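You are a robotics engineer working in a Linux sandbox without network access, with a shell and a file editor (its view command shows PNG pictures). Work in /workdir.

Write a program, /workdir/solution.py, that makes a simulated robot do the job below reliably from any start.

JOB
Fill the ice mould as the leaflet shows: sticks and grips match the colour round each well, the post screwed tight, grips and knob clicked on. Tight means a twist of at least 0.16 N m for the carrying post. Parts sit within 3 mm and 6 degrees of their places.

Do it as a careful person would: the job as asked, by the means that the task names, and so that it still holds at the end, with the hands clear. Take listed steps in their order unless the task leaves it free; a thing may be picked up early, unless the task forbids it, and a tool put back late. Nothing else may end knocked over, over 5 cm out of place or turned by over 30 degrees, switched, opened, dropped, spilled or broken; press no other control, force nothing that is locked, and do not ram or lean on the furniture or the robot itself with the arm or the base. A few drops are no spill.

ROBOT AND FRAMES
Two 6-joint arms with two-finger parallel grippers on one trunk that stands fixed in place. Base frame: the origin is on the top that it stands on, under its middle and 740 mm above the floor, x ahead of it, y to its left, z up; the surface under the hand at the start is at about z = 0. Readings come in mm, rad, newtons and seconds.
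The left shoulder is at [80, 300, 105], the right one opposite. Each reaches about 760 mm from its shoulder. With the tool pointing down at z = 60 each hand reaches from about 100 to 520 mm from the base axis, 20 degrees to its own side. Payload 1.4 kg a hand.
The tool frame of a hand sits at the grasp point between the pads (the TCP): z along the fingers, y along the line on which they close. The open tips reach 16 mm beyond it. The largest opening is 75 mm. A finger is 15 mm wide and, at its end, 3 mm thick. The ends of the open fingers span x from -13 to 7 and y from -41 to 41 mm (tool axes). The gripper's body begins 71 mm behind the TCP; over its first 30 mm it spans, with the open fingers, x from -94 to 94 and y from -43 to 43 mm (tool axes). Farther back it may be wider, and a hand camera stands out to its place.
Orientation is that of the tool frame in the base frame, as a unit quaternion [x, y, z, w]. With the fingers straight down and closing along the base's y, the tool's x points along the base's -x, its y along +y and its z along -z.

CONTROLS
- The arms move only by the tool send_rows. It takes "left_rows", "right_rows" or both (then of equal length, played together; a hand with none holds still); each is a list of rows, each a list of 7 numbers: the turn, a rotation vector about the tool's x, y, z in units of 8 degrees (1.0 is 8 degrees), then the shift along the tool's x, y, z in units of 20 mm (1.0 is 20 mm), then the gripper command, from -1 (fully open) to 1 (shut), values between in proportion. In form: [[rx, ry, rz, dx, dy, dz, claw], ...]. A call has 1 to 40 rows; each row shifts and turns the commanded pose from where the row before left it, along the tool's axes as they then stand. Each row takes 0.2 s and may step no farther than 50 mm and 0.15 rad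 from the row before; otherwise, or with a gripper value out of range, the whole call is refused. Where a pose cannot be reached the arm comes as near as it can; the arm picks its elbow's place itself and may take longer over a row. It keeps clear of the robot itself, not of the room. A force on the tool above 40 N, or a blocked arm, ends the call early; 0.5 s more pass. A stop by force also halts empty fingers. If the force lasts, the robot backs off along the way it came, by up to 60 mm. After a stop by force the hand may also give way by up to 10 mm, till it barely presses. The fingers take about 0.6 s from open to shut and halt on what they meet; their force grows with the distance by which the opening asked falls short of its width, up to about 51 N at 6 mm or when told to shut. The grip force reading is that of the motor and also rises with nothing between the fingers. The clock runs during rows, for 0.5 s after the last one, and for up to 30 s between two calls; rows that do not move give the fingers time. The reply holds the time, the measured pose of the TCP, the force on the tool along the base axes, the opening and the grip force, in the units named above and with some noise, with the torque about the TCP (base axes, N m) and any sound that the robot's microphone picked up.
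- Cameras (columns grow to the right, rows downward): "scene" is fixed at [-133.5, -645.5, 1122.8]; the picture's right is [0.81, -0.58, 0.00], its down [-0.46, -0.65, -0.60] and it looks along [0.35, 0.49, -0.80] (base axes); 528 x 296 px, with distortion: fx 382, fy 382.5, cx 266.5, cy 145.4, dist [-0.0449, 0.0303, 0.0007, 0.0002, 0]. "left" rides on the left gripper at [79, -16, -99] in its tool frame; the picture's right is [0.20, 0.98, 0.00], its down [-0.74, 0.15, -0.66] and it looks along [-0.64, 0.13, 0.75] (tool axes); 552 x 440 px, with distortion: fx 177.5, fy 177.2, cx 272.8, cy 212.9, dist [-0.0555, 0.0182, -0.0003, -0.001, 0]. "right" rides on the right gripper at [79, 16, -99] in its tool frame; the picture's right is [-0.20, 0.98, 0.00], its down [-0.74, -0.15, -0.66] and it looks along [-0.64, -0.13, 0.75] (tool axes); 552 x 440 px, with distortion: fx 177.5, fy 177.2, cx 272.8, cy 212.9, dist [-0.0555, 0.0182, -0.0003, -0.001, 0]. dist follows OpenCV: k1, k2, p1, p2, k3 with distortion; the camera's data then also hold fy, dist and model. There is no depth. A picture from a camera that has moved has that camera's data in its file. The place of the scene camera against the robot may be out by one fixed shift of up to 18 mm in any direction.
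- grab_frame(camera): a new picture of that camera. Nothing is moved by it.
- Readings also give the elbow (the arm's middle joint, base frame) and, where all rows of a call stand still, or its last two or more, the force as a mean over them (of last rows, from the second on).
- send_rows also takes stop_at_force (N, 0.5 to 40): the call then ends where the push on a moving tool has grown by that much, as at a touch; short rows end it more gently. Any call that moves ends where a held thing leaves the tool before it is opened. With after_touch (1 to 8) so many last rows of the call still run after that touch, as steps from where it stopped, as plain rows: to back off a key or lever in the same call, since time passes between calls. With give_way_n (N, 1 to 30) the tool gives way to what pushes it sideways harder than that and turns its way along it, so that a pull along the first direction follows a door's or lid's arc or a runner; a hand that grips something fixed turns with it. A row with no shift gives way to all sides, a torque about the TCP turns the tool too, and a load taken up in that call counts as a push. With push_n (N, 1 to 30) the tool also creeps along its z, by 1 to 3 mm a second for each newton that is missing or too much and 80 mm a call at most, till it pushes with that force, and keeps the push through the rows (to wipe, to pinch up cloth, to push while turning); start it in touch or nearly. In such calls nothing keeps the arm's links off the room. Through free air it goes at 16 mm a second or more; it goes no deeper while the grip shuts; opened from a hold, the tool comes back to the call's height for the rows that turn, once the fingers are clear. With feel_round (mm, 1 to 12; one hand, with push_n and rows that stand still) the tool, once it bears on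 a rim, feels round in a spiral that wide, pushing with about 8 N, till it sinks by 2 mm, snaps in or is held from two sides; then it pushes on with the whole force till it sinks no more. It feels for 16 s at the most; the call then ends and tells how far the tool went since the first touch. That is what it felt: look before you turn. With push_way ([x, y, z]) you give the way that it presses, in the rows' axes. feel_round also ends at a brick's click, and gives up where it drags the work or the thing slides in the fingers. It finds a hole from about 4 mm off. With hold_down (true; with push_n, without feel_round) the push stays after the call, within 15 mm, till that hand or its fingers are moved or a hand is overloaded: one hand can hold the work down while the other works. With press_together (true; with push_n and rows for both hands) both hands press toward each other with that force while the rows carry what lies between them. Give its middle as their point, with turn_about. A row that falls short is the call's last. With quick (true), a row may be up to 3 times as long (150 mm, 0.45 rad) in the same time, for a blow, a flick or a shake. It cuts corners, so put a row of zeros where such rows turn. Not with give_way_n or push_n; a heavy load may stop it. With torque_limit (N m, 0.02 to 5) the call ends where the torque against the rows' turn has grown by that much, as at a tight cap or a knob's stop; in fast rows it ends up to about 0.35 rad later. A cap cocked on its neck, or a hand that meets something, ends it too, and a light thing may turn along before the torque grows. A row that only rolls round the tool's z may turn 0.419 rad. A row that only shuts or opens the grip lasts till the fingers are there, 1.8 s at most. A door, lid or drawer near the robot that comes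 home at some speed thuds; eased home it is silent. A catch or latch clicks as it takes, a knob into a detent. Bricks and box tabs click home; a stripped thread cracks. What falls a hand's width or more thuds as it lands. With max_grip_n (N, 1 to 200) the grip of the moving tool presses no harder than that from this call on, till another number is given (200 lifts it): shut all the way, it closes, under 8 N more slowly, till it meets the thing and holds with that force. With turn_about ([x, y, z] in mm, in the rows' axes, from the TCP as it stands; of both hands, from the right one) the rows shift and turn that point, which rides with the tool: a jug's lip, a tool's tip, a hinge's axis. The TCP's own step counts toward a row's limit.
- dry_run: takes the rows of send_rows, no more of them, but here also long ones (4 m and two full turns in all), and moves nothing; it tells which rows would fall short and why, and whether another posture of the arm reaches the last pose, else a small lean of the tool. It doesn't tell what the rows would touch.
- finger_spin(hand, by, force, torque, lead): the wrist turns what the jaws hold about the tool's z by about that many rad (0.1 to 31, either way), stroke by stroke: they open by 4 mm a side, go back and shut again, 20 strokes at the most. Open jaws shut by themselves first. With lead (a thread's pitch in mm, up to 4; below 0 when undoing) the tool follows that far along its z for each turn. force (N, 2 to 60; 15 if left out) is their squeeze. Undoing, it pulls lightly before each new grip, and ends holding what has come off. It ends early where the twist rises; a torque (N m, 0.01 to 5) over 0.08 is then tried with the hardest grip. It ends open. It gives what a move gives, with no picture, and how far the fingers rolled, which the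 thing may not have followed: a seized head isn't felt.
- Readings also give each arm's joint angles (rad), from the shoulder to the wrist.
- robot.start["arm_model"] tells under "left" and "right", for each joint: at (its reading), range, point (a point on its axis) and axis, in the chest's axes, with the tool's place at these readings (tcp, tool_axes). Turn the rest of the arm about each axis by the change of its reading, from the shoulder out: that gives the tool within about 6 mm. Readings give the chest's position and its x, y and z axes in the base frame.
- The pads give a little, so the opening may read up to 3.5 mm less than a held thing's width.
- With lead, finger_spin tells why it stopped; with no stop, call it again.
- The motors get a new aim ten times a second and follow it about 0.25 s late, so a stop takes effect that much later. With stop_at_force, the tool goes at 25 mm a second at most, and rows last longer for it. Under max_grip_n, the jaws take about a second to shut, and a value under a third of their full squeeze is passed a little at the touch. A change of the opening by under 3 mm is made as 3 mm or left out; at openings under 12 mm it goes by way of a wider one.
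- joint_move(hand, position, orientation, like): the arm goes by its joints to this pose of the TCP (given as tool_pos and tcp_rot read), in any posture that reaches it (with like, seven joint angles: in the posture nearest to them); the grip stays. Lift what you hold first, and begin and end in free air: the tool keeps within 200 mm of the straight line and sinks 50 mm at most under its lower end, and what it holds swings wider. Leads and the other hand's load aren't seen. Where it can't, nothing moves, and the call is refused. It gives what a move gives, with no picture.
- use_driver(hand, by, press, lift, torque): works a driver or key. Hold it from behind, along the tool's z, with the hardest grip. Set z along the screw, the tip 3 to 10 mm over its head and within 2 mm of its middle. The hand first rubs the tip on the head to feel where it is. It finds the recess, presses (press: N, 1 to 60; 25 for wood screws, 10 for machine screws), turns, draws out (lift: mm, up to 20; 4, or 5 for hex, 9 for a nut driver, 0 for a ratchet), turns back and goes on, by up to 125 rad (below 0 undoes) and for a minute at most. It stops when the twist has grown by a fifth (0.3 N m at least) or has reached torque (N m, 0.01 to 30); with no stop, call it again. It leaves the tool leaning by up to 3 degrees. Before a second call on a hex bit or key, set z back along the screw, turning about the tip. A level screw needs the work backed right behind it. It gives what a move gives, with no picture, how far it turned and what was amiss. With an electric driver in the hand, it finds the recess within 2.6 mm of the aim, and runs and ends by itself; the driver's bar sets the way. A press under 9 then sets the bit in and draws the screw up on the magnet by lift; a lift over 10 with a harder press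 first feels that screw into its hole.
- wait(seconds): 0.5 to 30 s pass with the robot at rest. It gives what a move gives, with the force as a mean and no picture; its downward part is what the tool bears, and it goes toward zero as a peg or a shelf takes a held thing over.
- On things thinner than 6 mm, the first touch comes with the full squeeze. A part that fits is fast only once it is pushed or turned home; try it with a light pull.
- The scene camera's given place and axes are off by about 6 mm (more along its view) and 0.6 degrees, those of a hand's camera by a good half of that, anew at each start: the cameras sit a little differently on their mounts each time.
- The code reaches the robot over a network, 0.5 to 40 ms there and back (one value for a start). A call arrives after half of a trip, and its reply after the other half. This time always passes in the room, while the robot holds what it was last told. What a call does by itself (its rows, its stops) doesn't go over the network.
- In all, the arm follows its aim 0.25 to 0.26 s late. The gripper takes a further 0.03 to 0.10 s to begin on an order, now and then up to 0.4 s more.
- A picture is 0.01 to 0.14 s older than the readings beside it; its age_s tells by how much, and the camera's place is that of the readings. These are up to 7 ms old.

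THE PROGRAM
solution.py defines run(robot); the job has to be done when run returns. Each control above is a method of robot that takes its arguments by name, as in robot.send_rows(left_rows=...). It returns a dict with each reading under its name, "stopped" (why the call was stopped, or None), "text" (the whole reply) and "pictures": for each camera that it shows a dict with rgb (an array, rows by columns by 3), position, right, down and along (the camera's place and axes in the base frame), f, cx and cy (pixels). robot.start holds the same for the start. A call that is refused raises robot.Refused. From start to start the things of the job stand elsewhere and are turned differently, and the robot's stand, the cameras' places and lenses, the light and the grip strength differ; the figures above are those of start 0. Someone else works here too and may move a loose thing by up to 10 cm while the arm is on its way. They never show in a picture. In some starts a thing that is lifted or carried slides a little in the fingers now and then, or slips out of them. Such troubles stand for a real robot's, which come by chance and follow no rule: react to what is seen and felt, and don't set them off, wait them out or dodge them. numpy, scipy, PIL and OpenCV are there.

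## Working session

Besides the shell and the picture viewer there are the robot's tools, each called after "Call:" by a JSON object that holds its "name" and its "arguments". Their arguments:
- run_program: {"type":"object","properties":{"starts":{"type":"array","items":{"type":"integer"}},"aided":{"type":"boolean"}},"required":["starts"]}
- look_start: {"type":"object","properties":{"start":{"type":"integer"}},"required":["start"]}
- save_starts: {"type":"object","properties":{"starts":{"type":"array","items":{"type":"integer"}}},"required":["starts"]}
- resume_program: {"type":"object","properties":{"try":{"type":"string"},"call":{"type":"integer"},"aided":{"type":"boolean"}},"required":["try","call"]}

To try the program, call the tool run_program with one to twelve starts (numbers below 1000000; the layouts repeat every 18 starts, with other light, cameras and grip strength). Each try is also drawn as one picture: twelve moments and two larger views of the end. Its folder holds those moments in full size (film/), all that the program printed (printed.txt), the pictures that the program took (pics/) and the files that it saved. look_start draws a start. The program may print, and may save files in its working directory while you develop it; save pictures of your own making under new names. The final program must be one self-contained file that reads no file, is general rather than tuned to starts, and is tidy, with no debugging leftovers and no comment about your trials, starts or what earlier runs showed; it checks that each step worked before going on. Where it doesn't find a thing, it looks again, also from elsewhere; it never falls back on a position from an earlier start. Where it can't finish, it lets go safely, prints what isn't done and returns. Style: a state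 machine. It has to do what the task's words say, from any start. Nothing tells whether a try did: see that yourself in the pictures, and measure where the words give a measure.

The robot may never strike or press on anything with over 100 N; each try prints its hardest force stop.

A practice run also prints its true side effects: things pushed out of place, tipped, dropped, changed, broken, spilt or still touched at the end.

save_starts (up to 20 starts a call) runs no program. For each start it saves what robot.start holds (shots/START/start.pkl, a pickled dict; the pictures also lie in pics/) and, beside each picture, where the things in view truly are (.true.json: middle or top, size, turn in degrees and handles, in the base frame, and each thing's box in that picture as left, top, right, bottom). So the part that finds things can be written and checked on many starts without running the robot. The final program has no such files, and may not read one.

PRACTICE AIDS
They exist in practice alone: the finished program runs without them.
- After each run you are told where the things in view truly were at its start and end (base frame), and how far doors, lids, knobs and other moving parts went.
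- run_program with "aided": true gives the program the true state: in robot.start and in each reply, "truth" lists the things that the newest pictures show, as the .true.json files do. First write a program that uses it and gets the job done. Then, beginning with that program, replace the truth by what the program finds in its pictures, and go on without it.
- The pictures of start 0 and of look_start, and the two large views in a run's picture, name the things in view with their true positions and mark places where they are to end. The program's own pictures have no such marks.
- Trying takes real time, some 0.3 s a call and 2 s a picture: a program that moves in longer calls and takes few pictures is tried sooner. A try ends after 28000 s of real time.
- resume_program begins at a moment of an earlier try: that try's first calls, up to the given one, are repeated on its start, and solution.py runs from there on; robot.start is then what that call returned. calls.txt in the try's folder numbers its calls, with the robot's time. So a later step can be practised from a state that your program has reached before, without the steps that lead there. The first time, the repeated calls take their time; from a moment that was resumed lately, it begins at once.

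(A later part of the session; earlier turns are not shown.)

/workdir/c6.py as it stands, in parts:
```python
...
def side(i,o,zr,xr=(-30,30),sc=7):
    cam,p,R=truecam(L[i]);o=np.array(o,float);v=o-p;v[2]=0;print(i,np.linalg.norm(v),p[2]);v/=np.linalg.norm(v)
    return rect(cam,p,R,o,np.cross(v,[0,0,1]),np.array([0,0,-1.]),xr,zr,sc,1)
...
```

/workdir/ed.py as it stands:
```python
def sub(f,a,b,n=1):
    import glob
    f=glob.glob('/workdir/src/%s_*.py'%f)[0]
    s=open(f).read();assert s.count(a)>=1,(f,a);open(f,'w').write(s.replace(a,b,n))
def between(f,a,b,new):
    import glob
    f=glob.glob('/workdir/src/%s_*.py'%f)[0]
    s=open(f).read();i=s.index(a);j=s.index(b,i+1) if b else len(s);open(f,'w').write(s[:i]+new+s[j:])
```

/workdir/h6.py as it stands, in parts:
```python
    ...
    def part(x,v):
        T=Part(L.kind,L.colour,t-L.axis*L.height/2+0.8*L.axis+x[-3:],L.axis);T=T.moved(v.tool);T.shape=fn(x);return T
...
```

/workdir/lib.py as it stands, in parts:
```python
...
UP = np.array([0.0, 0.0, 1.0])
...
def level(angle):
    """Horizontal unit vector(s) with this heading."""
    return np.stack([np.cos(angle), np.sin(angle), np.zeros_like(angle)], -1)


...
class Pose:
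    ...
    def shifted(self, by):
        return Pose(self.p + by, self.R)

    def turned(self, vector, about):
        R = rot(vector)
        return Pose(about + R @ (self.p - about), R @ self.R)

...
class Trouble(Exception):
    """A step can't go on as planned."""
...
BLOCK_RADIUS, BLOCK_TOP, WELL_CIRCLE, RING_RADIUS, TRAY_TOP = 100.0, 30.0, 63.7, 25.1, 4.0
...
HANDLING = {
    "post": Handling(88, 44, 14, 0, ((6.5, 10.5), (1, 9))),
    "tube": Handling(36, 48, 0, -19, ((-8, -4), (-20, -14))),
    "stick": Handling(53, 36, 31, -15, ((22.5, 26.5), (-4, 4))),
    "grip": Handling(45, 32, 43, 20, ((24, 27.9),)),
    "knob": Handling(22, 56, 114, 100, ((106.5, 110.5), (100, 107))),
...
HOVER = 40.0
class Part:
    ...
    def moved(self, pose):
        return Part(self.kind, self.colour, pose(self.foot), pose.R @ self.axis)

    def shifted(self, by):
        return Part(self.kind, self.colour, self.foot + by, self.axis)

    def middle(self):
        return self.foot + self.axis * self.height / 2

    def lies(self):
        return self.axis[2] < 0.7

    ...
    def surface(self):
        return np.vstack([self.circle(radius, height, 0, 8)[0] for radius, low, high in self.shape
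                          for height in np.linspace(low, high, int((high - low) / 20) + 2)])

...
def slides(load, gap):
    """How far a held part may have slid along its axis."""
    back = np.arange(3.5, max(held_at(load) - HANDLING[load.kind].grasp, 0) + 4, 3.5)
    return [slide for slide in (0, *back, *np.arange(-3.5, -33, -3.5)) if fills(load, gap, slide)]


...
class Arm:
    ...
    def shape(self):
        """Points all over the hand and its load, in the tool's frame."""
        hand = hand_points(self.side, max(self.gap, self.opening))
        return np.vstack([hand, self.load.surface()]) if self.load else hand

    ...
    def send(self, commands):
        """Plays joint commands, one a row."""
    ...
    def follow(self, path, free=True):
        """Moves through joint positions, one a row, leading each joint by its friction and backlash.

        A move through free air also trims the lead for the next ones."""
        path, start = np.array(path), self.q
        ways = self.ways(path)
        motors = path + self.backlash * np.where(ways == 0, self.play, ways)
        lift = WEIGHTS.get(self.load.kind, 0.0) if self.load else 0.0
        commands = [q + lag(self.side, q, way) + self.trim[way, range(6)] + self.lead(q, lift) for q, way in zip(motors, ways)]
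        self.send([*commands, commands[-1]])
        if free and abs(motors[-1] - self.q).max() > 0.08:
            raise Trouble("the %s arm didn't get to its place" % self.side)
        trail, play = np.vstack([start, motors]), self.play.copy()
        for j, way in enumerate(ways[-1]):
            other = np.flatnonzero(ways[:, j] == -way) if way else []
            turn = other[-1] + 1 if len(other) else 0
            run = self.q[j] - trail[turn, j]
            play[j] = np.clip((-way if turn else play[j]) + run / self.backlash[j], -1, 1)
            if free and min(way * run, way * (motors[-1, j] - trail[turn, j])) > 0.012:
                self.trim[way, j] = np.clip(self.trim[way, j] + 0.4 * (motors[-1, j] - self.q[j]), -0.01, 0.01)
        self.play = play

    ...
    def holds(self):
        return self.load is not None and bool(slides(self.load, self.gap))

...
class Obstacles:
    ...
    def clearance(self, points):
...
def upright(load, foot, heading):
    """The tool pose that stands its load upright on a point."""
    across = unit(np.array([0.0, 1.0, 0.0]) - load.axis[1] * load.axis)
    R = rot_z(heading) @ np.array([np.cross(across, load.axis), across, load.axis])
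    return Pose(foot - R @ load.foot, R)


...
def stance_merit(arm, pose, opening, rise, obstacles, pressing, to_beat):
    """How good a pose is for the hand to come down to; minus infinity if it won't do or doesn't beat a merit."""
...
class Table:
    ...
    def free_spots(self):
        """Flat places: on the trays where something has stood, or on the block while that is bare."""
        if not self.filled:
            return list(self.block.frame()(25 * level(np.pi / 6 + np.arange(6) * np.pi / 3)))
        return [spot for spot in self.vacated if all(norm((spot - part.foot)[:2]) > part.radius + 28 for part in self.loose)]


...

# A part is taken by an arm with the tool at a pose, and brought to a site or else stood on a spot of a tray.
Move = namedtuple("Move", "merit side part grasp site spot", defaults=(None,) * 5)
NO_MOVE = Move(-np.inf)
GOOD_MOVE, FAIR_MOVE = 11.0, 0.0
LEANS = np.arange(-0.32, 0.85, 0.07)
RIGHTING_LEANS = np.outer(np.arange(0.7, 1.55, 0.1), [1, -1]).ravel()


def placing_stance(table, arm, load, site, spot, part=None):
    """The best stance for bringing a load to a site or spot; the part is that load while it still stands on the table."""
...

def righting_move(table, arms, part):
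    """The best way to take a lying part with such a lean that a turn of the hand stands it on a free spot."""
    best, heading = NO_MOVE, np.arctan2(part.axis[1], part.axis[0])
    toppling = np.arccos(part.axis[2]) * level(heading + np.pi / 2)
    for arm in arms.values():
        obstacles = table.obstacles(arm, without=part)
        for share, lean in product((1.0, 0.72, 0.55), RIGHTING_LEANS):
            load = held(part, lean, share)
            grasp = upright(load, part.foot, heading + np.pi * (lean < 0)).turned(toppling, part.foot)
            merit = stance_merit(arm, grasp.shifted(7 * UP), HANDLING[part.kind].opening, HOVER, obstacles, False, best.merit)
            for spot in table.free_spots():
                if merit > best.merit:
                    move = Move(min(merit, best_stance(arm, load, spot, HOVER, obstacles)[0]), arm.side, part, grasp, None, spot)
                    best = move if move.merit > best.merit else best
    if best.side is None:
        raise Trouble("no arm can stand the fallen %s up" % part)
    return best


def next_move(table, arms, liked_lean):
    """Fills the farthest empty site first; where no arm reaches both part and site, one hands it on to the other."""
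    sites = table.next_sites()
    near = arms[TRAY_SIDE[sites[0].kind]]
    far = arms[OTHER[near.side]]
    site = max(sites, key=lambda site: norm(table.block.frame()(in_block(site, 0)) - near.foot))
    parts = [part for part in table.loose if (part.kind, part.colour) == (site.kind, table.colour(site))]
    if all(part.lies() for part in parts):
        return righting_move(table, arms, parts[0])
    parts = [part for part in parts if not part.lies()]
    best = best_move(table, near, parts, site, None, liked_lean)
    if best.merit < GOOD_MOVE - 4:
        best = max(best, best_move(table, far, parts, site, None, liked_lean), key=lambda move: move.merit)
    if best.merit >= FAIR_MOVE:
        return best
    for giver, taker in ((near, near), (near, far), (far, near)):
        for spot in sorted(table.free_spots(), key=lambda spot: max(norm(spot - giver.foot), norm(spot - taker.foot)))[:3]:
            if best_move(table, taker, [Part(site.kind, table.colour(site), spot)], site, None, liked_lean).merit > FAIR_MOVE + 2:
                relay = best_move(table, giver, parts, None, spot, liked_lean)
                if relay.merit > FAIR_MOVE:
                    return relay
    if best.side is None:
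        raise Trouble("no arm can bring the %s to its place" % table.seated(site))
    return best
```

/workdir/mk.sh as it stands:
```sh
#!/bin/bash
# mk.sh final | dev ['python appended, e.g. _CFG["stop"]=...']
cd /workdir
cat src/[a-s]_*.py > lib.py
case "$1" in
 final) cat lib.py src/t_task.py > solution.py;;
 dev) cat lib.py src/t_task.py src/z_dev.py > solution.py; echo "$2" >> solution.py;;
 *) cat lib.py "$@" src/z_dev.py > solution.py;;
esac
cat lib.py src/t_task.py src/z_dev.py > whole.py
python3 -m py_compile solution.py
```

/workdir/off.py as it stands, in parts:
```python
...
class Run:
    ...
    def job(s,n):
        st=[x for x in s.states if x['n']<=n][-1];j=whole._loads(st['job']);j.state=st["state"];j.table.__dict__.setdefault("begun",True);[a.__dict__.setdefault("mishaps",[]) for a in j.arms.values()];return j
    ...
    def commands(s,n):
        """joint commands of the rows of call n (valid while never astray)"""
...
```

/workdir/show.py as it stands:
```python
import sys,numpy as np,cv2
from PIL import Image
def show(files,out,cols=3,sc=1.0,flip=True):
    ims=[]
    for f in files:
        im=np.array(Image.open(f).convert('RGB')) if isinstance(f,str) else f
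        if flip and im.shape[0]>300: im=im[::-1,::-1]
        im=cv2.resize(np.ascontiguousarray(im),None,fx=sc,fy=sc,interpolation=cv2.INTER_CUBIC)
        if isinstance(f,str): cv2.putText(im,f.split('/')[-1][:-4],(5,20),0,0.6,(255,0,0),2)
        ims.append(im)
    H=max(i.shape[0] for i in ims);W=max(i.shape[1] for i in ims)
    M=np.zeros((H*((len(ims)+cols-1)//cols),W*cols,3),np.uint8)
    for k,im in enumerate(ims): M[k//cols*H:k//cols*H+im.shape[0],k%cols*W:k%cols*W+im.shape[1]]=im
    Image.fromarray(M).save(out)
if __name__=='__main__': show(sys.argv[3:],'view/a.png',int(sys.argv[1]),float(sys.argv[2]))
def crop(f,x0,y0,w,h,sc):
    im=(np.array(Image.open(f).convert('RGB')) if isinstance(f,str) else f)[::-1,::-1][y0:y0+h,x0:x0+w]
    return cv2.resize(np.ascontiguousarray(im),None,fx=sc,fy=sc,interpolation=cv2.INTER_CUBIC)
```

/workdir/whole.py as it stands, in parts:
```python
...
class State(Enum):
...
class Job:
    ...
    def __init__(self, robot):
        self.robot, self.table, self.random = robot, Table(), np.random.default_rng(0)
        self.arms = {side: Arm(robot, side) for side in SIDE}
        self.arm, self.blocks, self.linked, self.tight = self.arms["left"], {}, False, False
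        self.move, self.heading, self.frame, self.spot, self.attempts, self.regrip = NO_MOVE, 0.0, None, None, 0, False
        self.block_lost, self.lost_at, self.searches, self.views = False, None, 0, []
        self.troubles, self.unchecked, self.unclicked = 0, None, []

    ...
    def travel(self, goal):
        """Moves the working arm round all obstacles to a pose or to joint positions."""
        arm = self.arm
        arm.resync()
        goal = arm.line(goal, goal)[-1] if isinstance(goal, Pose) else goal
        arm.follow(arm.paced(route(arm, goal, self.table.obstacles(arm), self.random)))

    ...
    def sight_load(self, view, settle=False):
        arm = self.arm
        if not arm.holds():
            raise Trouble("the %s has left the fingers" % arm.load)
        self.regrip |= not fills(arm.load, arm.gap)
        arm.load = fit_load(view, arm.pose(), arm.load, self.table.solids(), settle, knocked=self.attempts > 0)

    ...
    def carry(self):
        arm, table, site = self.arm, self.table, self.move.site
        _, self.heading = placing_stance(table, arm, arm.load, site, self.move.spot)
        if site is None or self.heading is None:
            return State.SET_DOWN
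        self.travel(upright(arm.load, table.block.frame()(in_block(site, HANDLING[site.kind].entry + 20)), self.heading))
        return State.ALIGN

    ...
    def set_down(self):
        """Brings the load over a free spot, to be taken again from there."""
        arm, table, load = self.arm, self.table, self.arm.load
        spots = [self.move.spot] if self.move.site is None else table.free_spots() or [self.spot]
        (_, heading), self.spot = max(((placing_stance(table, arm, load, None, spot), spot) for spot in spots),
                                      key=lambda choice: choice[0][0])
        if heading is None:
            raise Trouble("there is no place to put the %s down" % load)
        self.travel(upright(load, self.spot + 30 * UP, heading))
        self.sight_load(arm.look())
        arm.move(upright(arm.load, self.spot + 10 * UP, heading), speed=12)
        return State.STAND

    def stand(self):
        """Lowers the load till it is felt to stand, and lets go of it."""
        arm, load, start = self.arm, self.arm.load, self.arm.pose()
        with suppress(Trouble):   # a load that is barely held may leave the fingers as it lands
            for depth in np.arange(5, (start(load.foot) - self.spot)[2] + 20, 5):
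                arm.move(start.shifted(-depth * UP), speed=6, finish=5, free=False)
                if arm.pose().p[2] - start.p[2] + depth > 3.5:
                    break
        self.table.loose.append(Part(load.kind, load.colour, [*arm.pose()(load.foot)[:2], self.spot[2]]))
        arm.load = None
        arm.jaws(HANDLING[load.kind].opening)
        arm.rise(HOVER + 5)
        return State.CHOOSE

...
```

```bash
cd /workdir && grep -A16 "TEST: drop" runs/034_start115/log.txt | sed 's/array//g; s/  */ /g' | cut -c1-170 | head -70; grep -n "TRUE" runs/034_start115/log.txt | cut -c1-120
```

```text
TEST: drop tube
 #165 jaws (48,) gap 47.7 moved [ 0.05 0.75 -0. ] F [0.7 0.1 3.1] T [-0.15 0.09 0.01]
 #166 jaws (0,) gap 0.0 moved [ 0.41 0.05 -0.21] F [0.4 0.6 3.3] T [-0.14 0.06 0.05]
 #167 follow* err [0.3 0.13 0.82] rot 4 F [ 0.6 -0.7 3.8] T [ 0.09 0.16 -0.05] gap 0.0
 #168 sight dblock [-0.42 -0.76 -0.04] tilt [ 1. -5.] offset [ 0.26 1.3 -6.92]
 #169 follow* err [-0.09 0.38 2.72] rot 3 F [1.4 1.1 6.3] T [-0.15 0.1 0.04] gap 0.0
#169 t=292 RELEASE 
 #170 jaws (48,) gap 1.3 moved [-0.14 0.01 0.06] F [1.3 0.6 7.5] T [-0.09 -0.03 0.05]
 #171 jaws (0,) gap 0.0 moved [ 0.22 0.22 -0.32] F [1.5 0.9 5.6] T [-0.15 0.11 0.06]
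 #172 follow* err [1.89 1.15 0.35] rot 9 F [ 1.4 0.5 -3.4] T [ 0.06 -0.09 -0.01] gap 0.0
 #173 jaws (48,) gap 17.0 moved [-1.43 -0.72 1.11] F [ 1.5 0.4 -3.6] T [ 0.06 -0.08 -0.03]
 #174 follow* err [0.79 0.97 0.17] rot 2 F [-8.6 -4.4 -3.5] T [ 0.05 -0.14 0.01] gap 17.0
#174 t=306 CHECK 
 #175 sight dblock [-0.62 0.22 0.4 ] tilt [ 3. -5.] 
 fit[check] tube shown 1.00 agreed 0.11 moved [-0.25 -0.78 2.42]
 #178 sight dblock [0.56 0.47 0.7 ] tilt [ 3. -2.] 
 fit[check] tube shown 1.00 agreed 0.40 moved [-1.18 -1.93 -7.17]
--
TEST: drop orange stick
 #335 jaws (36,) gap 35.8 moved [-0.19 -0.33 0.37] F [ 4.8 -4.8 -0.4] T [ 0.17 -0.05 0.03]
 #336 jaws (0,) gap 0.0 moved [ 0.99 -0.98 2.42] F [ 12.6 -10.1 5. ] T [ 0.13 0.01 -0.03]
 #337 follow* err [ 0.35 -0.1 3.26] rot 7 F [ 7. -7.2 1.6] T [0.09 0.12 0.05] gap 0.0
 #338 sight dblock [-0.8 0.93 0.32] tilt [ 1. -2.] offset [ 1.83 -0.57 25.85]
 #339 follow* err [ 1.38 -0.53 5.63] rot 11 F [11.7 -8.2 3.3] T [ 0.01 0.12 -0.1 ] gap 0.0
#339 t=489 RELEASE 
 #340 jaws (36,) gap 36.0 moved [-0.03 0.21 -0.71] F [10.8 -8.2 3.4] T [ 0.03 0.12 -0.11]
 #341 follow* err [ 0.23 -0.85 1.82] rot 4 F [-12.3 8.7 -5.1] T [-0.08 -0.01 0.06] gap 36.0
#341 t=492 CHECK 
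 #342 sight dblock [-0.42 -0.93 0.3 ] tilt [4. 5.] 
 fit[check] orange stick shown 1.00 agreed 0.64 moved [ 0.28 0.67 -2.3 ]
#342 t=492 PICK left green stick at [385.43 92.28 4.58] -> Site(kind='stick', well=5) merit 16 lean 38
 fit[pick] green stick shown 1.00 agreed 0.92 moved [ 0.45 -0.66 0.28]
 fit[pick] green stick shown 1.00 agreed 0.91 moved [ 0.52 -0.46 0.23]
 #348 jaws (0,) gap 19.8 moved [ 0.13 -0.52 0.07] F [-0.9 -0.9 6.4] T [0.15 0.21 0.12]
 #349 follow* err [-1.46 1.13 -0.93] rot 4 F [ 0.9 -0.7 -5.2] T [-0.13 -0.11 0.02] gap 19.8
```

View /workdir/runs/034_start112/film.png

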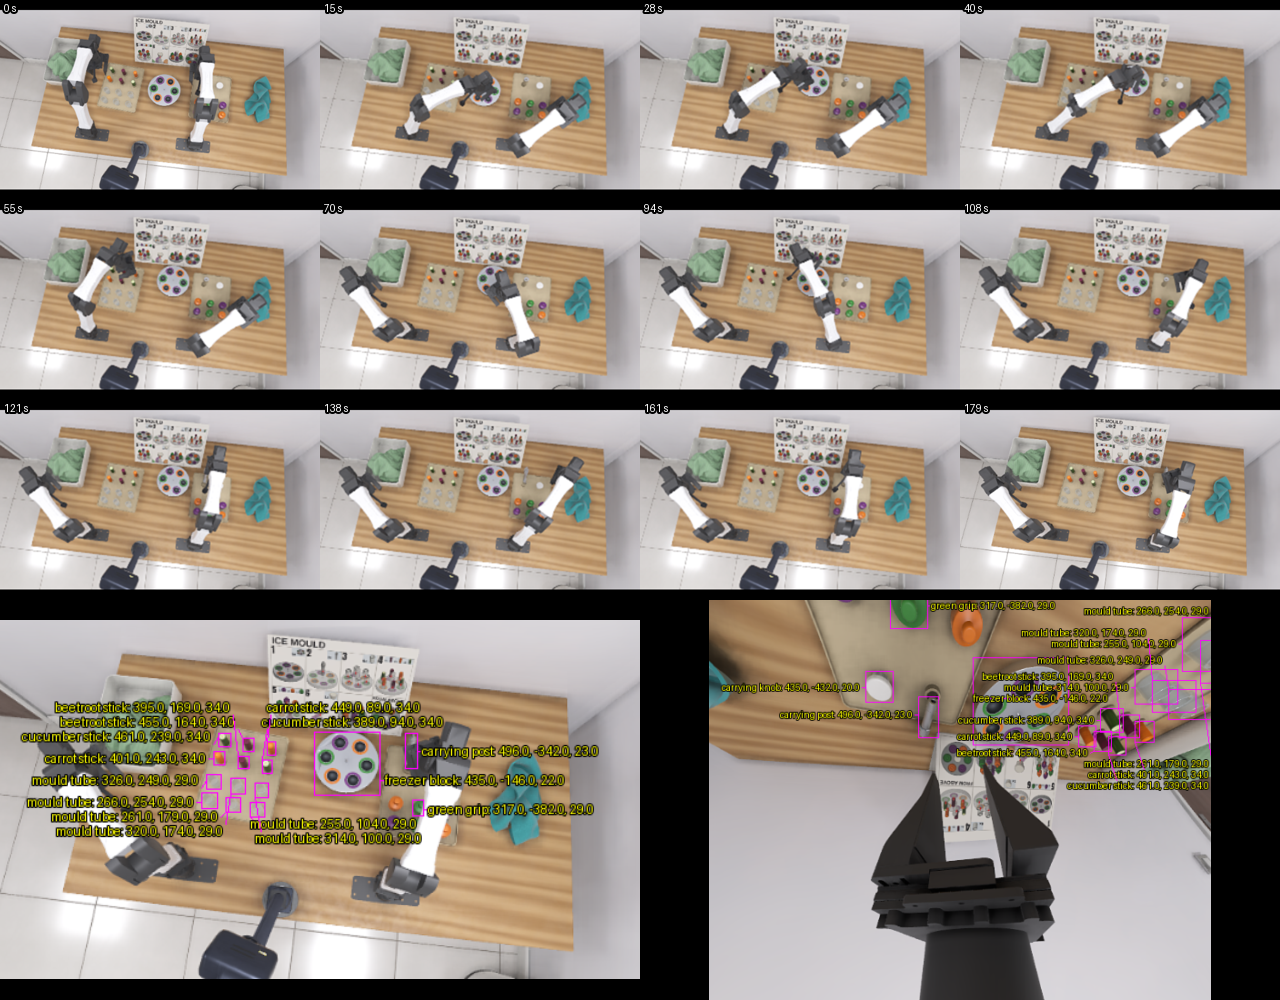

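```bash
cd /workdir && cat src/f_plan.py src/d_hand.py
```

```text
# ---------------------------------------------------------------- keeping clear

TRANSIT_MARGINS = ((22.0, 60), (17.0, 120), (12.0, 200), (8.0, 300))   # each with the number of waypoints to be tried


class Obstacles:
    """Upright cylinders (x, y, radius, top) on the table."""

    def __init__(self, cylinders):
        self.cylinders = np.array(cylinders, float)

    def clearance(self, points):
        low, high = points.min(0), points.max(0)
        x, y, radius, top = self.cylinders.T
        reach = radius + 30
        x, y, radius, top = self.cylinders[(x > low[0] - reach) & (x < high[0] + reach) & (y > low[1] - reach)
                                           & (y < high[1] + reach) & (top > low[2] - 30)].T
        aside, above = np.sqrt((points[:, :1] - x) ** 2 + (points[:, 1:2] - y) ** 2) - radius, points[:, 2:] - top
        apart = np.where((aside > 0) & (above > 0), np.sqrt(aside ** 2 + above ** 2), np.maximum(aside, above))
        return min(apart.min(initial=30.0), low[2] - TRAY_TOP)


def wall(point, heading, top):
    """A cylinder so wide that it fills all that lies beyond a point."""
    return [*(point[:2] + 1e5 * level(heading)[:2]), 1e5, top]


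def route(arm, goal, obstacles, random):
    """Corners of a short joint path to the goal along which the hand and its load keep clear."""
    shape, ends = arm.shape(), np.array([arm.at(), goal])
    end_poses = [arm.pose(q) for q in ends]
    end_room = [obstacles.clearance(pose(shape)) for pose in end_poses]
    scale = np.array([400.0, 400, 350, 220, 200, 130])
    raised = [arm.joints(pose.shifted(lift * UP)) for pose in end_poses for lift in (20, 45, 75, 110)]
    raised += [arm.joints(end_poses[0].toward(end_poses[1], share).shifted(lift * UP))
               for share in (0.25, 0.5, 0.75) for lift in (0, 45, 100)]

    def free(q):
        pose = arm.pose(q)
        near_ends = [room - 1.5 + margin / 160 * max(norm(pose.p - end.p) - 25, 0) for room, end in zip(end_room, end_poses)]
        return obstacles.clearance(pose(shape)) >= min(margin, *near_ends)

    def open_between(a, b):
        count = int(norm((b - a) * scale) / 9) + 1
        return all(free(a + (b - a) * ((k * 0.618 + 0.5) % 1)) for k in range(count + count // 2))

    for margin, count in TRANSIT_MARGINS:
        if open_between(*ends):
            return [goal]
        nodes = [*ends, *(q for q in raised if joint_room(q) > 0.05 and free(q))]
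        for _ in range(30 * count):
            if len(nodes) == count:
                break
            q = ends[0] + np.clip(random.uniform(-0.3, 1.3), 0, 1) * (ends[1] - ends[0])
            q = nodes[random.integers(len(nodes))] if random.random() < 0.3 else q
            q = q + random.normal(size=6) * random.uniform(10, 50 + count / 5) / scale
            if joint_room(q) > 0.07 and free(q):
                nodes.append(q)
        nodes, checked = np.array(nodes), set()
        cost = norm((nodes[:, None] - nodes) * scale) ** (1.0 + count / 600) + 40   # in a maze, short hops do better
        for _ in range(3 * count):
            length, before = dijkstra(cost, indices=0, return_predecessors=True)
            if length[1] >= 1e9:
                break
            path = [1]
            while path[-1]:
                path.append(before[path[-1]])
            for a, b in zip(path, path[1:]):
                if (a, b) not in checked and not open_between(nodes[a], nodes[b]):
                    cost[a, b] = cost[b, a] = 1e9
                    break
                checked.add((a, b))
            else:
                return list(nodes[path[-2::-1]])
    raise Trouble("no clear way for the %s arm" % arm.side)


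# ---------------------------------------------------------------- choosing poses

BEST_STANCE = 19.0


def upright(load, foot, heading):
    """The tool pose that stands its load upright on a point."""
    across = unit(np.array([0.0, 1.0, 0.0]) - load.axis[1] * load.axis)
    R = rot_z(heading) @ np.array([np.cross(across, load.axis), across, load.axis])
    return Pose(foot - R @ load.foot, R)


def held(part, lean, share=1.0):
    """The part in the frame of a tool that has taken it with this lean, at a share of the usual height."""
    axis = attitude(0.0, lean).T @ UP
    return Part(part.kind, part.colour, PAD - share * HANDLING[part.kind].grasp * axis, axis)


def stance_merit(arm, pose, opening, rise, obstacles, pressing, to_beat):
    """How good a pose is for the hand to come down to; minus infinity if it won't do or doesn't beat a merit."""
    q = arm.joints(pose)
    if joint_room(q) < 0.035:
        return -np.inf
    lead = arm.lead(q, -30.0) if pressing else np.zeros(6)
    room = min(joint_room(q), joint_room(q + lead), joint_room(arm.joints(pose.shifted(rise * UP))))
    merit = 24 * min(room, 0.25) + 150 * min(room - 0.09, 0) - 10 * norm(lead[3:]) - 5 * arm.doubt(pose)
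    if room < 0.035 or merit + 13 <= to_beat:
        return -np.inf
    clearance = obstacles.clearance(pose(hand_points(arm.side, opening)))
    sight = obstacles.clearance(pose(np.linspace(PAD, arm.mount.p, 16)[4:]))
    merit += min(clearance, 13) + 2 * min(clearance - 6, 0) + 0.25 * np.clip(sight - 5, -12, 0)
    return merit if clearance > 1.5 and merit > to_beat and arm.allows(pose) else -np.inf


def best_stance(arm, load, foot, rise, obstacles, pressing=False):
    """The merit of the best heading at which the hand can stand a load on a point from above, and that heading."""
    best = (-np.inf, None)
    for turn in sorted(np.arange(-2.3, 2.31, 0.115), key=abs):
        heading, cost = arm.bearing(foot) + turn, 1.2 * abs(turn)
        if best[0] >= BEST_STANCE - cost:
            break
        merit = stance_merit(arm, upright(load, foot, heading), HANDLING[load.kind].opening, rise, obstacles, pressing, best[0] + cost)
        if merit - cost > best[0]:
            best = (merit - cost, heading)
    return best


def widest_sweep(arm, post, obstacles):
    """How the arm can turn the post farthest in one stroke: the angle, the post in the tool's frame, the headings."""
    hand, best = hand_points(arm.side, HANDLING["post"].opening), (0.0, None, None)
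    for lean in np.arange(0.1, 0.9, 0.07):
        load, run = held(post, lean), []
        for heading in arm.bearing(post.foot) + np.arange(2.4, -2.5, -0.1):
            pose = upright(load, post.foot, heading)
            fits = joint_room(arm.joints(pose)) > 0.08 and obstacles.clearance(pose(hand)) > 12
            run = run + [heading] if fits else []
            if len(run) > 5 and run[0] - run[-1] > best[0] + 0.05:
                if joint_room(arm.joints(upright(load, post.foot + (HOVER + 5) * UP, np.mean(run)))) > 0.07:
                    best = (run[0] - run[-1], load, run)
    return best


def viewpoint(arm, foci, spread, earlier, obstacles, random):
    """Joint positions from which the camera shows most of the table round some points, apart from the earlier views."""
    x, y = np.meshgrid(np.arange(110, 540, 30.0), np.arange(-600, 560, 30.0))
    cells, foci = np.stack([x, y, np.full_like(x, TRAY_TOP)], -1).reshape(-1, 3), np.array(foci)
    wanted = np.exp(-(norm((cells[:, None] - foci)[..., :2]).min(1) / spread) ** 2 / 2)
    for view in earlier:
        wanted *= 1 - 0.8 * shown_well(view, cells, view.pose)
    shape, best = arm.shape(), (0.0, None)
    for _ in range(400):
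        place = random.uniform([130, foci[:, 1].min() - 1.5 * spread, 110], [440, foci[:, 1].max() + 1.5 * spread, 250])
        pose = Pose(place, attitude(arm.bearing(place) + random.uniform(-1.0, 1.0), random.uniform(0.0, 0.5)))
        q, camera = arm.joints(pose), pose @ arm.mount
        if joint_room(q) < 0.12:
            continue
        gain = wanted @ shown_well(arm.view, cells, camera) / (1 + 0.08 * norm(q - arm.at()))
        gain *= np.prod([1 - np.exp(-(norm(camera.p - view.pose.p) / 60) ** 2) for view in earlier])
        if gain > best[0] and obstacles.clearance(pose(shape)) > 26:
            best = (gain, q)
    if best[1] is None:
        raise Trouble("the %s arm has no place to look from" % arm.side)
    return best[1]


def shown_well(view, cells, camera):
    """From 0 to 1, how well a camera at this pose shows things that stand on the cells."""
    toward = camera.p - cells
    aside = 14 * unit(np.cross(UP, toward))
    inside = [view.sees(view.pixels(cells + height * UP + s * aside, camera)) for height in (10, 55, 105) for s in (1, -1)]
    return np.mean(inside, 0) ** 3 * (toward[:, 2] > 0.66 * norm(toward)) * np.minimum(240 / norm(toward), 1)


def calibration_poses(arm, block, done, count, obstacles, random):
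    """Joint positions, as unlike each other and the done ones as can be, from which the rings are in view."""
    shape, found = arm.shape(), []
    rings = np.vstack([block.well(np.arange(6)) + aside for aside in 22 * level(np.arange(4) * np.pi / 2)])
    for _ in range(6000):
        pose = Pose(block.centre + random.uniform([-130, -130, 50], [70, 130, 170]),
                    attitude(arm.bearing(block.centre) + random.uniform(-1.1, 1.1), random.uniform(0, 0.65)))
        camera = pose @ arm.mount
        toward = camera.p - block.centre
        if norm(toward) > 260 or toward[2] < 0.6 * norm(toward) or joint_room(arm.joints(pose)) < 0.1:
            continue
        if arm.view.sees(arm.view.pixels(rings, camera)).mean() > 0.9 and obstacles.clearance(pose(shape)) > 26:
            found.append(arm.joints(pose))
        if len(found) == 200:
            break
    if len(found) < count:
        raise Trouble("the %s arm can't get the block in view" % arm.side)
    found, chosen = np.array(found), [arm.at(), *done]
    for _ in range(count):
        chosen.append(found[norm((found[:, None] - np.array(chosen)) * [1, 2, 2, 1.5, 1.5, 0.7]).min(1).argmax()])
    chosen, tour = chosen[-count:], [arm.at()]
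    while chosen:
        tour.append(chosen.pop(int(np.argmin([norm(q - tour[-1]) for q in chosen]))))
    return tour[1:]



# ---------------------------------------------------------------- the hand's own shape (tool frame)

FULL_GAP = 75.0
PAD = np.array([-1.0, 0.0, 10.0])


def finger_corners(gap, sign):
    """Corners of a finger and of the slide that carries it."""
    finger = [[7, 0, 16], [7, 2.5, 16], [-6, 0, 16], [7, 0, -58], [7, 24, -50], [-72, 0, -58], [-72, 4, -58], [-50, 0, -35]]
    slide = [[x, y, z] for x in (8, -80) for y in (-40, 26) for z in (-57, -72)]
    return [(np.array(corners, float) + [0, gap / 2, 0]) * [1, sign, 1] for corners in (finger, slide)]


def hand_mask(view, mount):
    """Zero where the hand covers the picture."""
    free = np.ones(view.rgb.shape[:2], np.uint8)
    body = np.array([[x, y, z] for x in (10, -90) for y in (-46, 46) for z in (-70, -170)], float)
    for corners in [*finger_corners(view.gap, 1), *finger_corners(view.gap, -1), body]:
        cv2.fillConvexPoly(free, cv2.convexHull(np.round(view.pixels(corners, mount)).astype(np.int32)), 0)
    return cv2.erode(free, np.ones((5, 5)), borderValue=0).astype(np.float32)


def fit_fingers(views, mount):
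    """The camera's place on the hand (shift, turn) from the fingers' outlines, and its information matrix."""
    lines = [((6.8, 18.8, -40), (6.8, 7.8, -13.8), 1, 14), ((6.8, 6.5, -9.1), (6.8, 2.8, 11.5), 1, 10),
             ((-49.5, 1.9, -35), (-13.6, -0.5, 4.4), -1, 18), ((6, 1.4, 16), (6, 1.6, 16), 0, 1)]
    points, tangents, outward = [], [], []
    for sign in (1, -1):
        for start, end, side, count in lines:
            line = (np.linspace(start, end, count) + [0, FULL_GAP / 2, 0]) * [1, sign, 1]
            points += list(line)
            tangents += [unit(np.subtract(end, start) * [1, sign, 1])] * count
            outward += [[0, side * sign, side == 0]] * count
    points, tangents, outward = np.array(points), np.array(tangents), np.array(outward, float)
    grey = np.mean([view.rgb.mean(2) for view in views], 0)
    view, total, prior = views[0], np.zeros(6), np.diag(1 / np.array([4, 4, 4, 0.004, 0.004, 0.004]))
    for reach in (12, 9, 6, 4, 3, 2):
        at, normals = view.across(points, tangents, outward, remount(mount, total))
        offsets, steps = view.profiles(grey, at, normals, reach)
        errors, height = peaks(offsets, -steps)
        slopes = np.stack([((view.pixels(points, remount(mount, total + 1e-4 * e)) - at) * normals).sum(1) / 1e-4
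                           for e in np.eye(6)], 1)
        step, information = robust_step(slopes, errors, (height > 15) / 0.6 ** 2, prior, -total, reach / 3)
        total += step
    return total, information


def remount(mount, error):
    return Pose(mount.p + error[:3], rot(error[3:]) @ mount.R)


@lru_cache
def hand_points(side, gap):
    """Points all over the hand's surface, camera included."""
    points = []
    for sign in (1, -1):
        for z in np.linspace(16, -58, 11):
            thick, back = np.interp(z, [-58, -50, -12, 16], [24, 23, 7, 2.5]), max(-6 - 0.88 * (16 - z), -75)
            points += [[7 + u * (back - 7), sign * (gap / 2 + thick * (1 - u) + 2.5 * u), z]
                       for u in np.linspace(0, 1, int((7 - back) / 10) + 2)]
            points += [[x, sign * gap / 2, z] for x in (7, back)]
        points += [[x, sign * y, -58] for x in np.linspace(-80, 7, 8) for y in (0, gap / 4, gap / 2, gap / 2 + 24)]
    points += [[x, y, z] for x in np.linspace(-90, 10, 9) for y in np.linspace(-43, 43, 7) for z in (-71, -86, -101)
               if z == -71 or x in (-90, 10) or abs(y) == 43]
    points += [[-44 + 33 * np.cos(a), 33 * np.sin(a), z] for z in range(-115, -200, -20) for a in np.arange(12) * np.pi / 6]
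    points += [[x, -SIDE[side] * 0.19 * x + y, -112] for x in np.linspace(15, 80, 6) for y in (-9, 9)]
    around = unit(np.array([d for d in np.ndindex(3, 3, 3) if d != (1, 1, 1)]) - 1.0)
    return np.vstack([points, [93, -SIDE[side] * 18, -110] + 19 * around])
```

```bash
cd /workdir && cat src/a_geom.py
```

```text
"""Fills the ice mould in the leaflet's order: post, tubes, sticks, grips, knob."""
import re
from collections import Counter, namedtuple
from contextlib import suppress
from enum import Enum, auto
from functools import lru_cache
from itertools import product

import cv2
import numpy as np
from scipy.optimize import least_squares
from scipy.sparse.csgraph import dijkstra
from scipy.spatial.transform import Rotation

# ---------------------------------------------------------------- geometry (mm, rad)

UP = np.array([0.0, 0.0, 1.0])
FINGERS_DOWN = np.diag([-1.0, 1.0, -1.0])
SIDE = {"left": 1, "right": -1}
OTHER = {"left": "right", "right": "left"}

UPPER_ARM, FOREARM, FOREARM_RISE, WRIST_DROP = 264.0, np.hypot(245, 60), np.arctan2(60, 245), 74.0
WRIST_TO_TCP = np.array([44.0, 0.0, 166.3])
JOINT_MIN = np.array([-2.583, -1.536, 0.33, -1.536, 0.035, -2.059])
JOINT_MAX = np.array([3.019, 2.059, 3.054, 1.536, 3.107, 2.059])


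def rot_x(a):
    c, s = np.cos(a), np.sin(a)
    return np.array([[1, 0, 0], [0, c, -s], [0, s, c]])


def rot_y(a):
    c, s = np.cos(a), np.sin(a)
    return np.array([[c, 0, s], [0, 1, 0], [-s, 0, c]])


def rot_z(a):
    c, s = np.cos(a), np.sin(a)
    return np.array([[c, -s, 0], [s, c, 0], [0, 0, 1]])


def rot(vector):
    return cv2.Rodrigues(np.asarray(vector, float))[0]


def rotvec(matrix):
    return Rotation.from_matrix(matrix).as_rotvec()


def norm(v):
    return np.linalg.norm(v, axis=-1)


def unit(v):
    return v / (norm(v)[..., None] + 1e-12)


def wrap(angle, period=2 * np.pi):
    return (angle + period / 2) % period - period / 2


def level(angle):
    """Horizontal unit vector(s) with this heading."""
    return np.stack([np.cos(angle), np.sin(angle), np.zeros_like(angle)], -1)


def attitude(heading, lean):
    """Tool orientation: jaws level, fingers leaning from straight down toward the heading."""
    return rot_z(heading) @ rot_y(-lean) @ FINGERS_DOWN


class Pose:
    def __init__(self, p, R):
        self.p, self.R = np.array(p, float), R

    def __matmul__(self, other):
        return Pose(self.p + self.R @ other.p, self.R @ other.R)

    def __call__(self, points):
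        return np.asarray(points, float) @ self.R.T + self.p

    def inverse(self):
        return Pose(-self.R.T @ self.p, self.R.T)

    def shifted(self, by):
        return Pose(self.p + by, self.R)

    def turned(self, vector, about):
        R = rot(vector)
        return Pose(about + R @ (self.p - about), R @ self.R)

    def toward(self, other, share):
        return Pose(self.p + share * (other.p - self.p), rot(share * rotvec(other.R @ self.R.T)) @ self.R)


STILL = Pose(np.zeros(3), np.eye(3))


def chain(side, q):
    """The tool's pose, and a point on and the direction of each joint's axis."""
    s = SIDE[side]
    base = np.array([60.0, 300.0 * s, 105.0])
    R0 = rot_z(-s * q[0])
    shoulder = base + 20 * R0[:, 0]
    R = R0 @ rot_y(q[1])
    elbow = shoulder + UPPER_ARM * R[:, 2]
    R = R @ rot_y(q[2] - np.pi / 2)
    pitch = elbow + R @ [245.0, 0.0, 60.0]
    R3 = R @ rot_y(q[3] - np.pi / 2)
    wrist = pitch - WRIST_DROP * R3[:, 2]
    R4 = R3 @ rot_x(s * (q[4] - np.pi / 2))
    R = R4 @ rot_z(s * q[5]) @ FINGERS_DOWN
    points = np.array([base, shoulder, elbow, pitch, wrist, wrist])
    axes = np.array([-s * UP, R0[:, 1], R0[:, 1], R0[:, 1], s * R3[:, 0], s * R4[:, 2]])
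    return Pose(wrist + R @ WRIST_TO_TCP, R), points, axes


def forward(side, q):
    return chain(side, q)[0]


def jacobian(side, q, point):
    _, points, axes = chain(side, q)
    return np.vstack([np.cross(axes, point - points).T, axes.T])


def inverse(side, pose):
    """Joint angles (elbow up) for a tool pose, or None beyond the arm's length."""
    s = SIDE[side]
    wrist = pose.p - pose.R @ WRIST_TO_TCP - [60.0, 300.0 * s, 105.0]
    swing = np.arctan2(wrist[1], wrist[0])
    M = rot_z(-swing) @ pose.R @ FINGERS_DOWN
    pitch = np.arctan2(M[0, 2], M[2, 2])
    x = np.hypot(wrist[0], wrist[1]) - 20 + WRIST_DROP * np.sin(pitch)
    z = wrist[2] + WRIST_DROP * np.cos(pitch)
    span = np.hypot(x, z)
    if not 30 < span < UPPER_ARM + FOREARM:
        return None
    upper = np.arctan2(z, x) + np.arccos((UPPER_ARM ** 2 + span ** 2 - FOREARM ** 2) / (2 * UPPER_ARM * span))
    fore = FOREARM_RISE - np.arctan2(z - UPPER_ARM * np.sin(upper), x - UPPER_ARM * np.cos(upper))
    return np.array([-s * swing, np.pi / 2 - upper, fore + upper, pitch - fore + np.pi / 2,
                     np.pi / 2 - s * np.arcsin(M[1, 2]), s * np.arctan2(M[1, 0], M[1, 1])])


def joint_room(q):
    return -1.0 if q is None else min((q - JOINT_MIN).min(), (JOINT_MAX - q).min())


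class Trouble(Exception):
    """A step can't go on as planned."""
```

```bash
cd /workdir && cat > e2.py <<'E'
from ed import *
sub('c','''    def middle(self):''','''    def laid(self, spot, heading):
        """The part as it rests on its side, with its middle over a spot."""
        radius, low, _ = max(self.shape)
        slope = (radius - self.shape[0][0]) / low if low > self.height / 2 else 0.0
        foot = spot + (radius - slope * low) * UP - self.height / 2 * level(heading)
        return Part(self.kind, self.colour, foot, level(heading) + slope * UP)

    def middle(self):''')
sub('f','''def held(part, lean''','''def toppled(load, part):
    """The tool pose that has its load where a lying part is, with the hand on the upper side."""
    heading = np.arctan2(part.axis[1], part.axis[0])
    pose = upright(load, part.foot, heading + np.pi * (load.axis[0] > 0))
    return pose.turned(np.arccos(part.axis[2]) * level(heading + np.pi / 2), part.foot)


def held(part, lean''')
sub('g','''# A part is taken by an arm with the tool at a pose, and brought to a site or else stood on a spot of a tray.
Move = namedtuple("Move", "merit side part grasp site spot", defaults=(None,) * 5)''','''# A part is taken by an arm with the tool at a pose, and brought to a site, stood on a spot, or laid down as shown.
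Move = namedtuple("Move", "merit side part grasp site spot laid", defaults=(None,) * 6)''')
sub('g','''RIGHTING_LEANS = np.outer(np.arange(0.7, 1.55, 0.1), [1, -1]).ravel()
''','')
between('g','def righting_move','def next_move','''def lying_stances(table, arms, part, lying, most_lean):
    """The ways of having a part in the hand as it lies or would lie: each as its merit, the arm and the load."""
    for arm in arms.values():
        obstacles = table.obstacles(arm, without=part)
        for share, lean, way in product((1.0, 0.72, 0.55), np.arange(0.7, most_lean, 0.1), (1, -1)):
            load = held(part, way * lean, share)
            merit = stance_merit(arm, toppled(load, lying).shifted(7 * UP), HANDLING[part.kind].opening, HOVER, obstacles)
            if merit > -np.inf:
                yield merit, arm, load


def righting_move(table, arms, part, lying):
    """The best way to take a part, lying so, with such a lean that a turn of the hand stands it on a free spot."""
    best = NO_MOVE
    for (merit, arm, load), spot in product(lying_stances(table, arms, part, lying, 1.55), table.free_spots()):
        if merit > best.merit:
            merit = min(merit, placing_stance(table, arm, load, None, spot, part)[0])
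            best = Move(merit, arm.side, part, toppled(load, lying), None, spot) if merit > best.merit else best
    return best


def fallen_move(table, arms, part):
    """Stands a lying part up; or first lays it on a free spot so that this can be done."""
    best, takings = righting_move(table, arms, part, part), list(lying_stances(table, arms, part, part, 2.45))
    obstacles = {side: table.obstacles(arm, without=part) for side, arm in arms.items()}
    for spot, heading in product(table.free_spots(), np.arange(12) * np.pi / 6):
        laid = part.laid(spot, heading)
        if best.merit > FAIR_MOVE or obstacles["left"].clearance(laid.surface() + 10 * UP) < 7:
            continue
        move = NO_MOVE
        for merit, arm, load in takings:
            pose = toppled(load, laid).shifted(7 * UP)
            merit = min(merit, stance_merit(arm, pose, HANDLING[part.kind].opening, HOVER, obstacles[arm.side], to_beat=move.merit))
            move = Move(merit, arm.side, part, toppled(load, part), laid=laid) if merit > move.merit else move
        if move.merit > best.merit and righting_move(table, arms, part, laid).merit > FAIR_MOVE + 2:
            best = move
    if best.side is None:
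        raise Trouble("no arm can stand the fallen %s up" % part)
    return best


''')
sub('g','return righting_move(table, arms, parts[0])','return fallen_move(table, arms, parts[0])')
sub('f','def stance_merit(arm, pose, opening, rise, obstacles, pressing, to_beat):','def stance_merit(arm, pose, opening, rise, obstacles, pressing=False, to_beat=-np.inf):')
sub('t','''        _, self.heading = placing_stance(table, arm, arm.load, site, self.move.spot)
        if site is None or self.heading is None:''','''        self.heading = site and placing_stance(table, arm, arm.load, site, None)[1]
        if self.heading is None:''')
sub('t','''        arm, table, load = self.arm, self.table, self.arm.load
        spots = [''','''        arm, table, load, laid = self.arm, self.table, self.arm.load, self.move.laid
        if laid:
            self.travel(toppled(load, laid).shifted(30 * UP))
            self.spot = laid.foot
            arm.move(toppled(load, laid).shifted(10 * UP), speed=12)
            return State.STAND
        spots = [''')
sub('t','''        self.table.loose.append(Part(load.kind, load.colour, [*arm.pose()(load.foot)[:2], self.spot[2]]))
''','''        part = load.moved(arm.pose())
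        self.table.loose.append(Part(part.kind, part.colour, [*part.foot[:2], self.spot[2]], part.axis if part.lies() else UP))
''')
sub('t','''        if not arm.holds():
            raise Trouble("the %s has left the fingers" % arm.load)
        self.regrip''','''        self.regrip''')
sub('e','''        self.send([*commands, commands[-1]])
        if free and''','''        self.send([*commands, commands[-1]])
        if self.load and not self.holds():
            raise Trouble("the %s has left the fingers" % self.load)
        if free and''')
sub('e','''        return self.load is not None and bool(slides(self.load, self.gap))''','''        return bool(slides(self.load, self.gap))''')
E
python3 e2.py; grep -n "holds()" src/*.py; ./mk.sh dev ''; cat > q_r.py <<'E'
from off import *
R=Run('034_start112');j=R.job(112);t=j.table;p=[p for p in t.loose if p.lies()][0]
for a in j.arms.values(): a.allows=lambda pose:True
print(held(p,0.5).axis)
t0=time.time();m=fallen_move(t,j.arms,p);print(m.merit,m.side,m.grasp.p,m.grasp.R[:,2],m.spot,m.laid and (m.laid.foot,m.laid.axis),time.time()-t0, t.block.centre)
E
python3 q_r.py
```

```text
src/e_arm.py:146:        if self.load and not self.holds():
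src/t_task.py:466:        if arm.load and not arm.holds():
[-0.48  0.   -0.88]
12.918803695010679 right [ 513.77 -348.49   27.93] [ 0.45 -0.05 -0.89] None (array([408.08, -77.73,  39.7 ]), array([ 0.5 , -0.86,  0.05])) 0.09911465644836426 [ 421.84 -147.28   30.  ]
```

```bash
cd /workdir && cat > q_r2.py <<'E'
from off import *
rng=np.random.default_rng(int(sys.argv[1]))
res={}
for name in sys.argv[2:]:
    R=Run(name)
    for s in R.states:
        if s['state']!='CARRY': continue
        j=R.job(s['n']);t=j.table;t.begun=True;load=j.arm.load
        if load.kind!='post' and rng.random()>0.5: continue
        for a in j.arms.values(): a.allows=lambda pose:True;a.load=None
        for rep in range(12 if load.kind=='post' else 1):
            for _ in range(50):
                h=rng.uniform(0,6.28);p=load.laid(j.spot*[1,1,0]+TRAY_TOP*UP+(load.height/2+5)*level(h),h)
                t.loose.append(p);ok=t.obstacles(j.arm,without=p).clearance(p.surface()+5*UP)>2
                if ok: break
                t.loose.pop()
            if not ok: continue
            t0=time.time()
            try: m=fallen_move(t,j.arms,p);r=('lay' if m.laid else 'direct')+('' if m.merit>0 else '-poor')
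            except Trouble: r='none'
            res.setdefault(load.kind,Counter())[r]+=1;res.setdefault('t',[]).append(time.time()-t0)
            t.loose.pop()
print(max(res.pop('t')),res)
E
(OMP_NUM_THREADS=1 python3 q_r2.py 1 024_start11{2,3,4,5,6} > /tmp/a1 2>&1 & OMP_NUM_THREADS=1 python3 q_r2.py 2 024_start1{17,18,19,20,21,22} > /tmp/a2 2>&1; wait); cat /tmp/a1 /tmp/a2
```

```text
2.959472179412842 {'post': Counter({'direct': 51, 'lay': 9}), 'tube': Counter({'none': 5, 'lay': 5, 'direct': 4}), 'stick': Counter({'lay': 7, 'direct': 6}), 'grip': Counter({'lay': 8, 'direct': 2}), 'knob': Counter({'lay': 1})}
3.592874765396118 {'post': Counter({'direct': 64, 'lay': 8}), 'tube': Counter({'lay': 13, 'none': 6, 'direct': 3}), 'stick': Counter({'direct': 8, 'lay': 6, 'none': 1}), 'grip': Counter({'lay': 10, 'direct': 8}), 'knob': Counter({'direct': 2, 'lay': 1})}
```

```bash
cd /workdir && ./mk.sh dev '_CFG["resume"]=("034_start112",88);_CFG["stop"]=lambda j,s:j.robot.t>500 or j.troubles>10 or s is State.SCREW'
```

```text
(no output)
```

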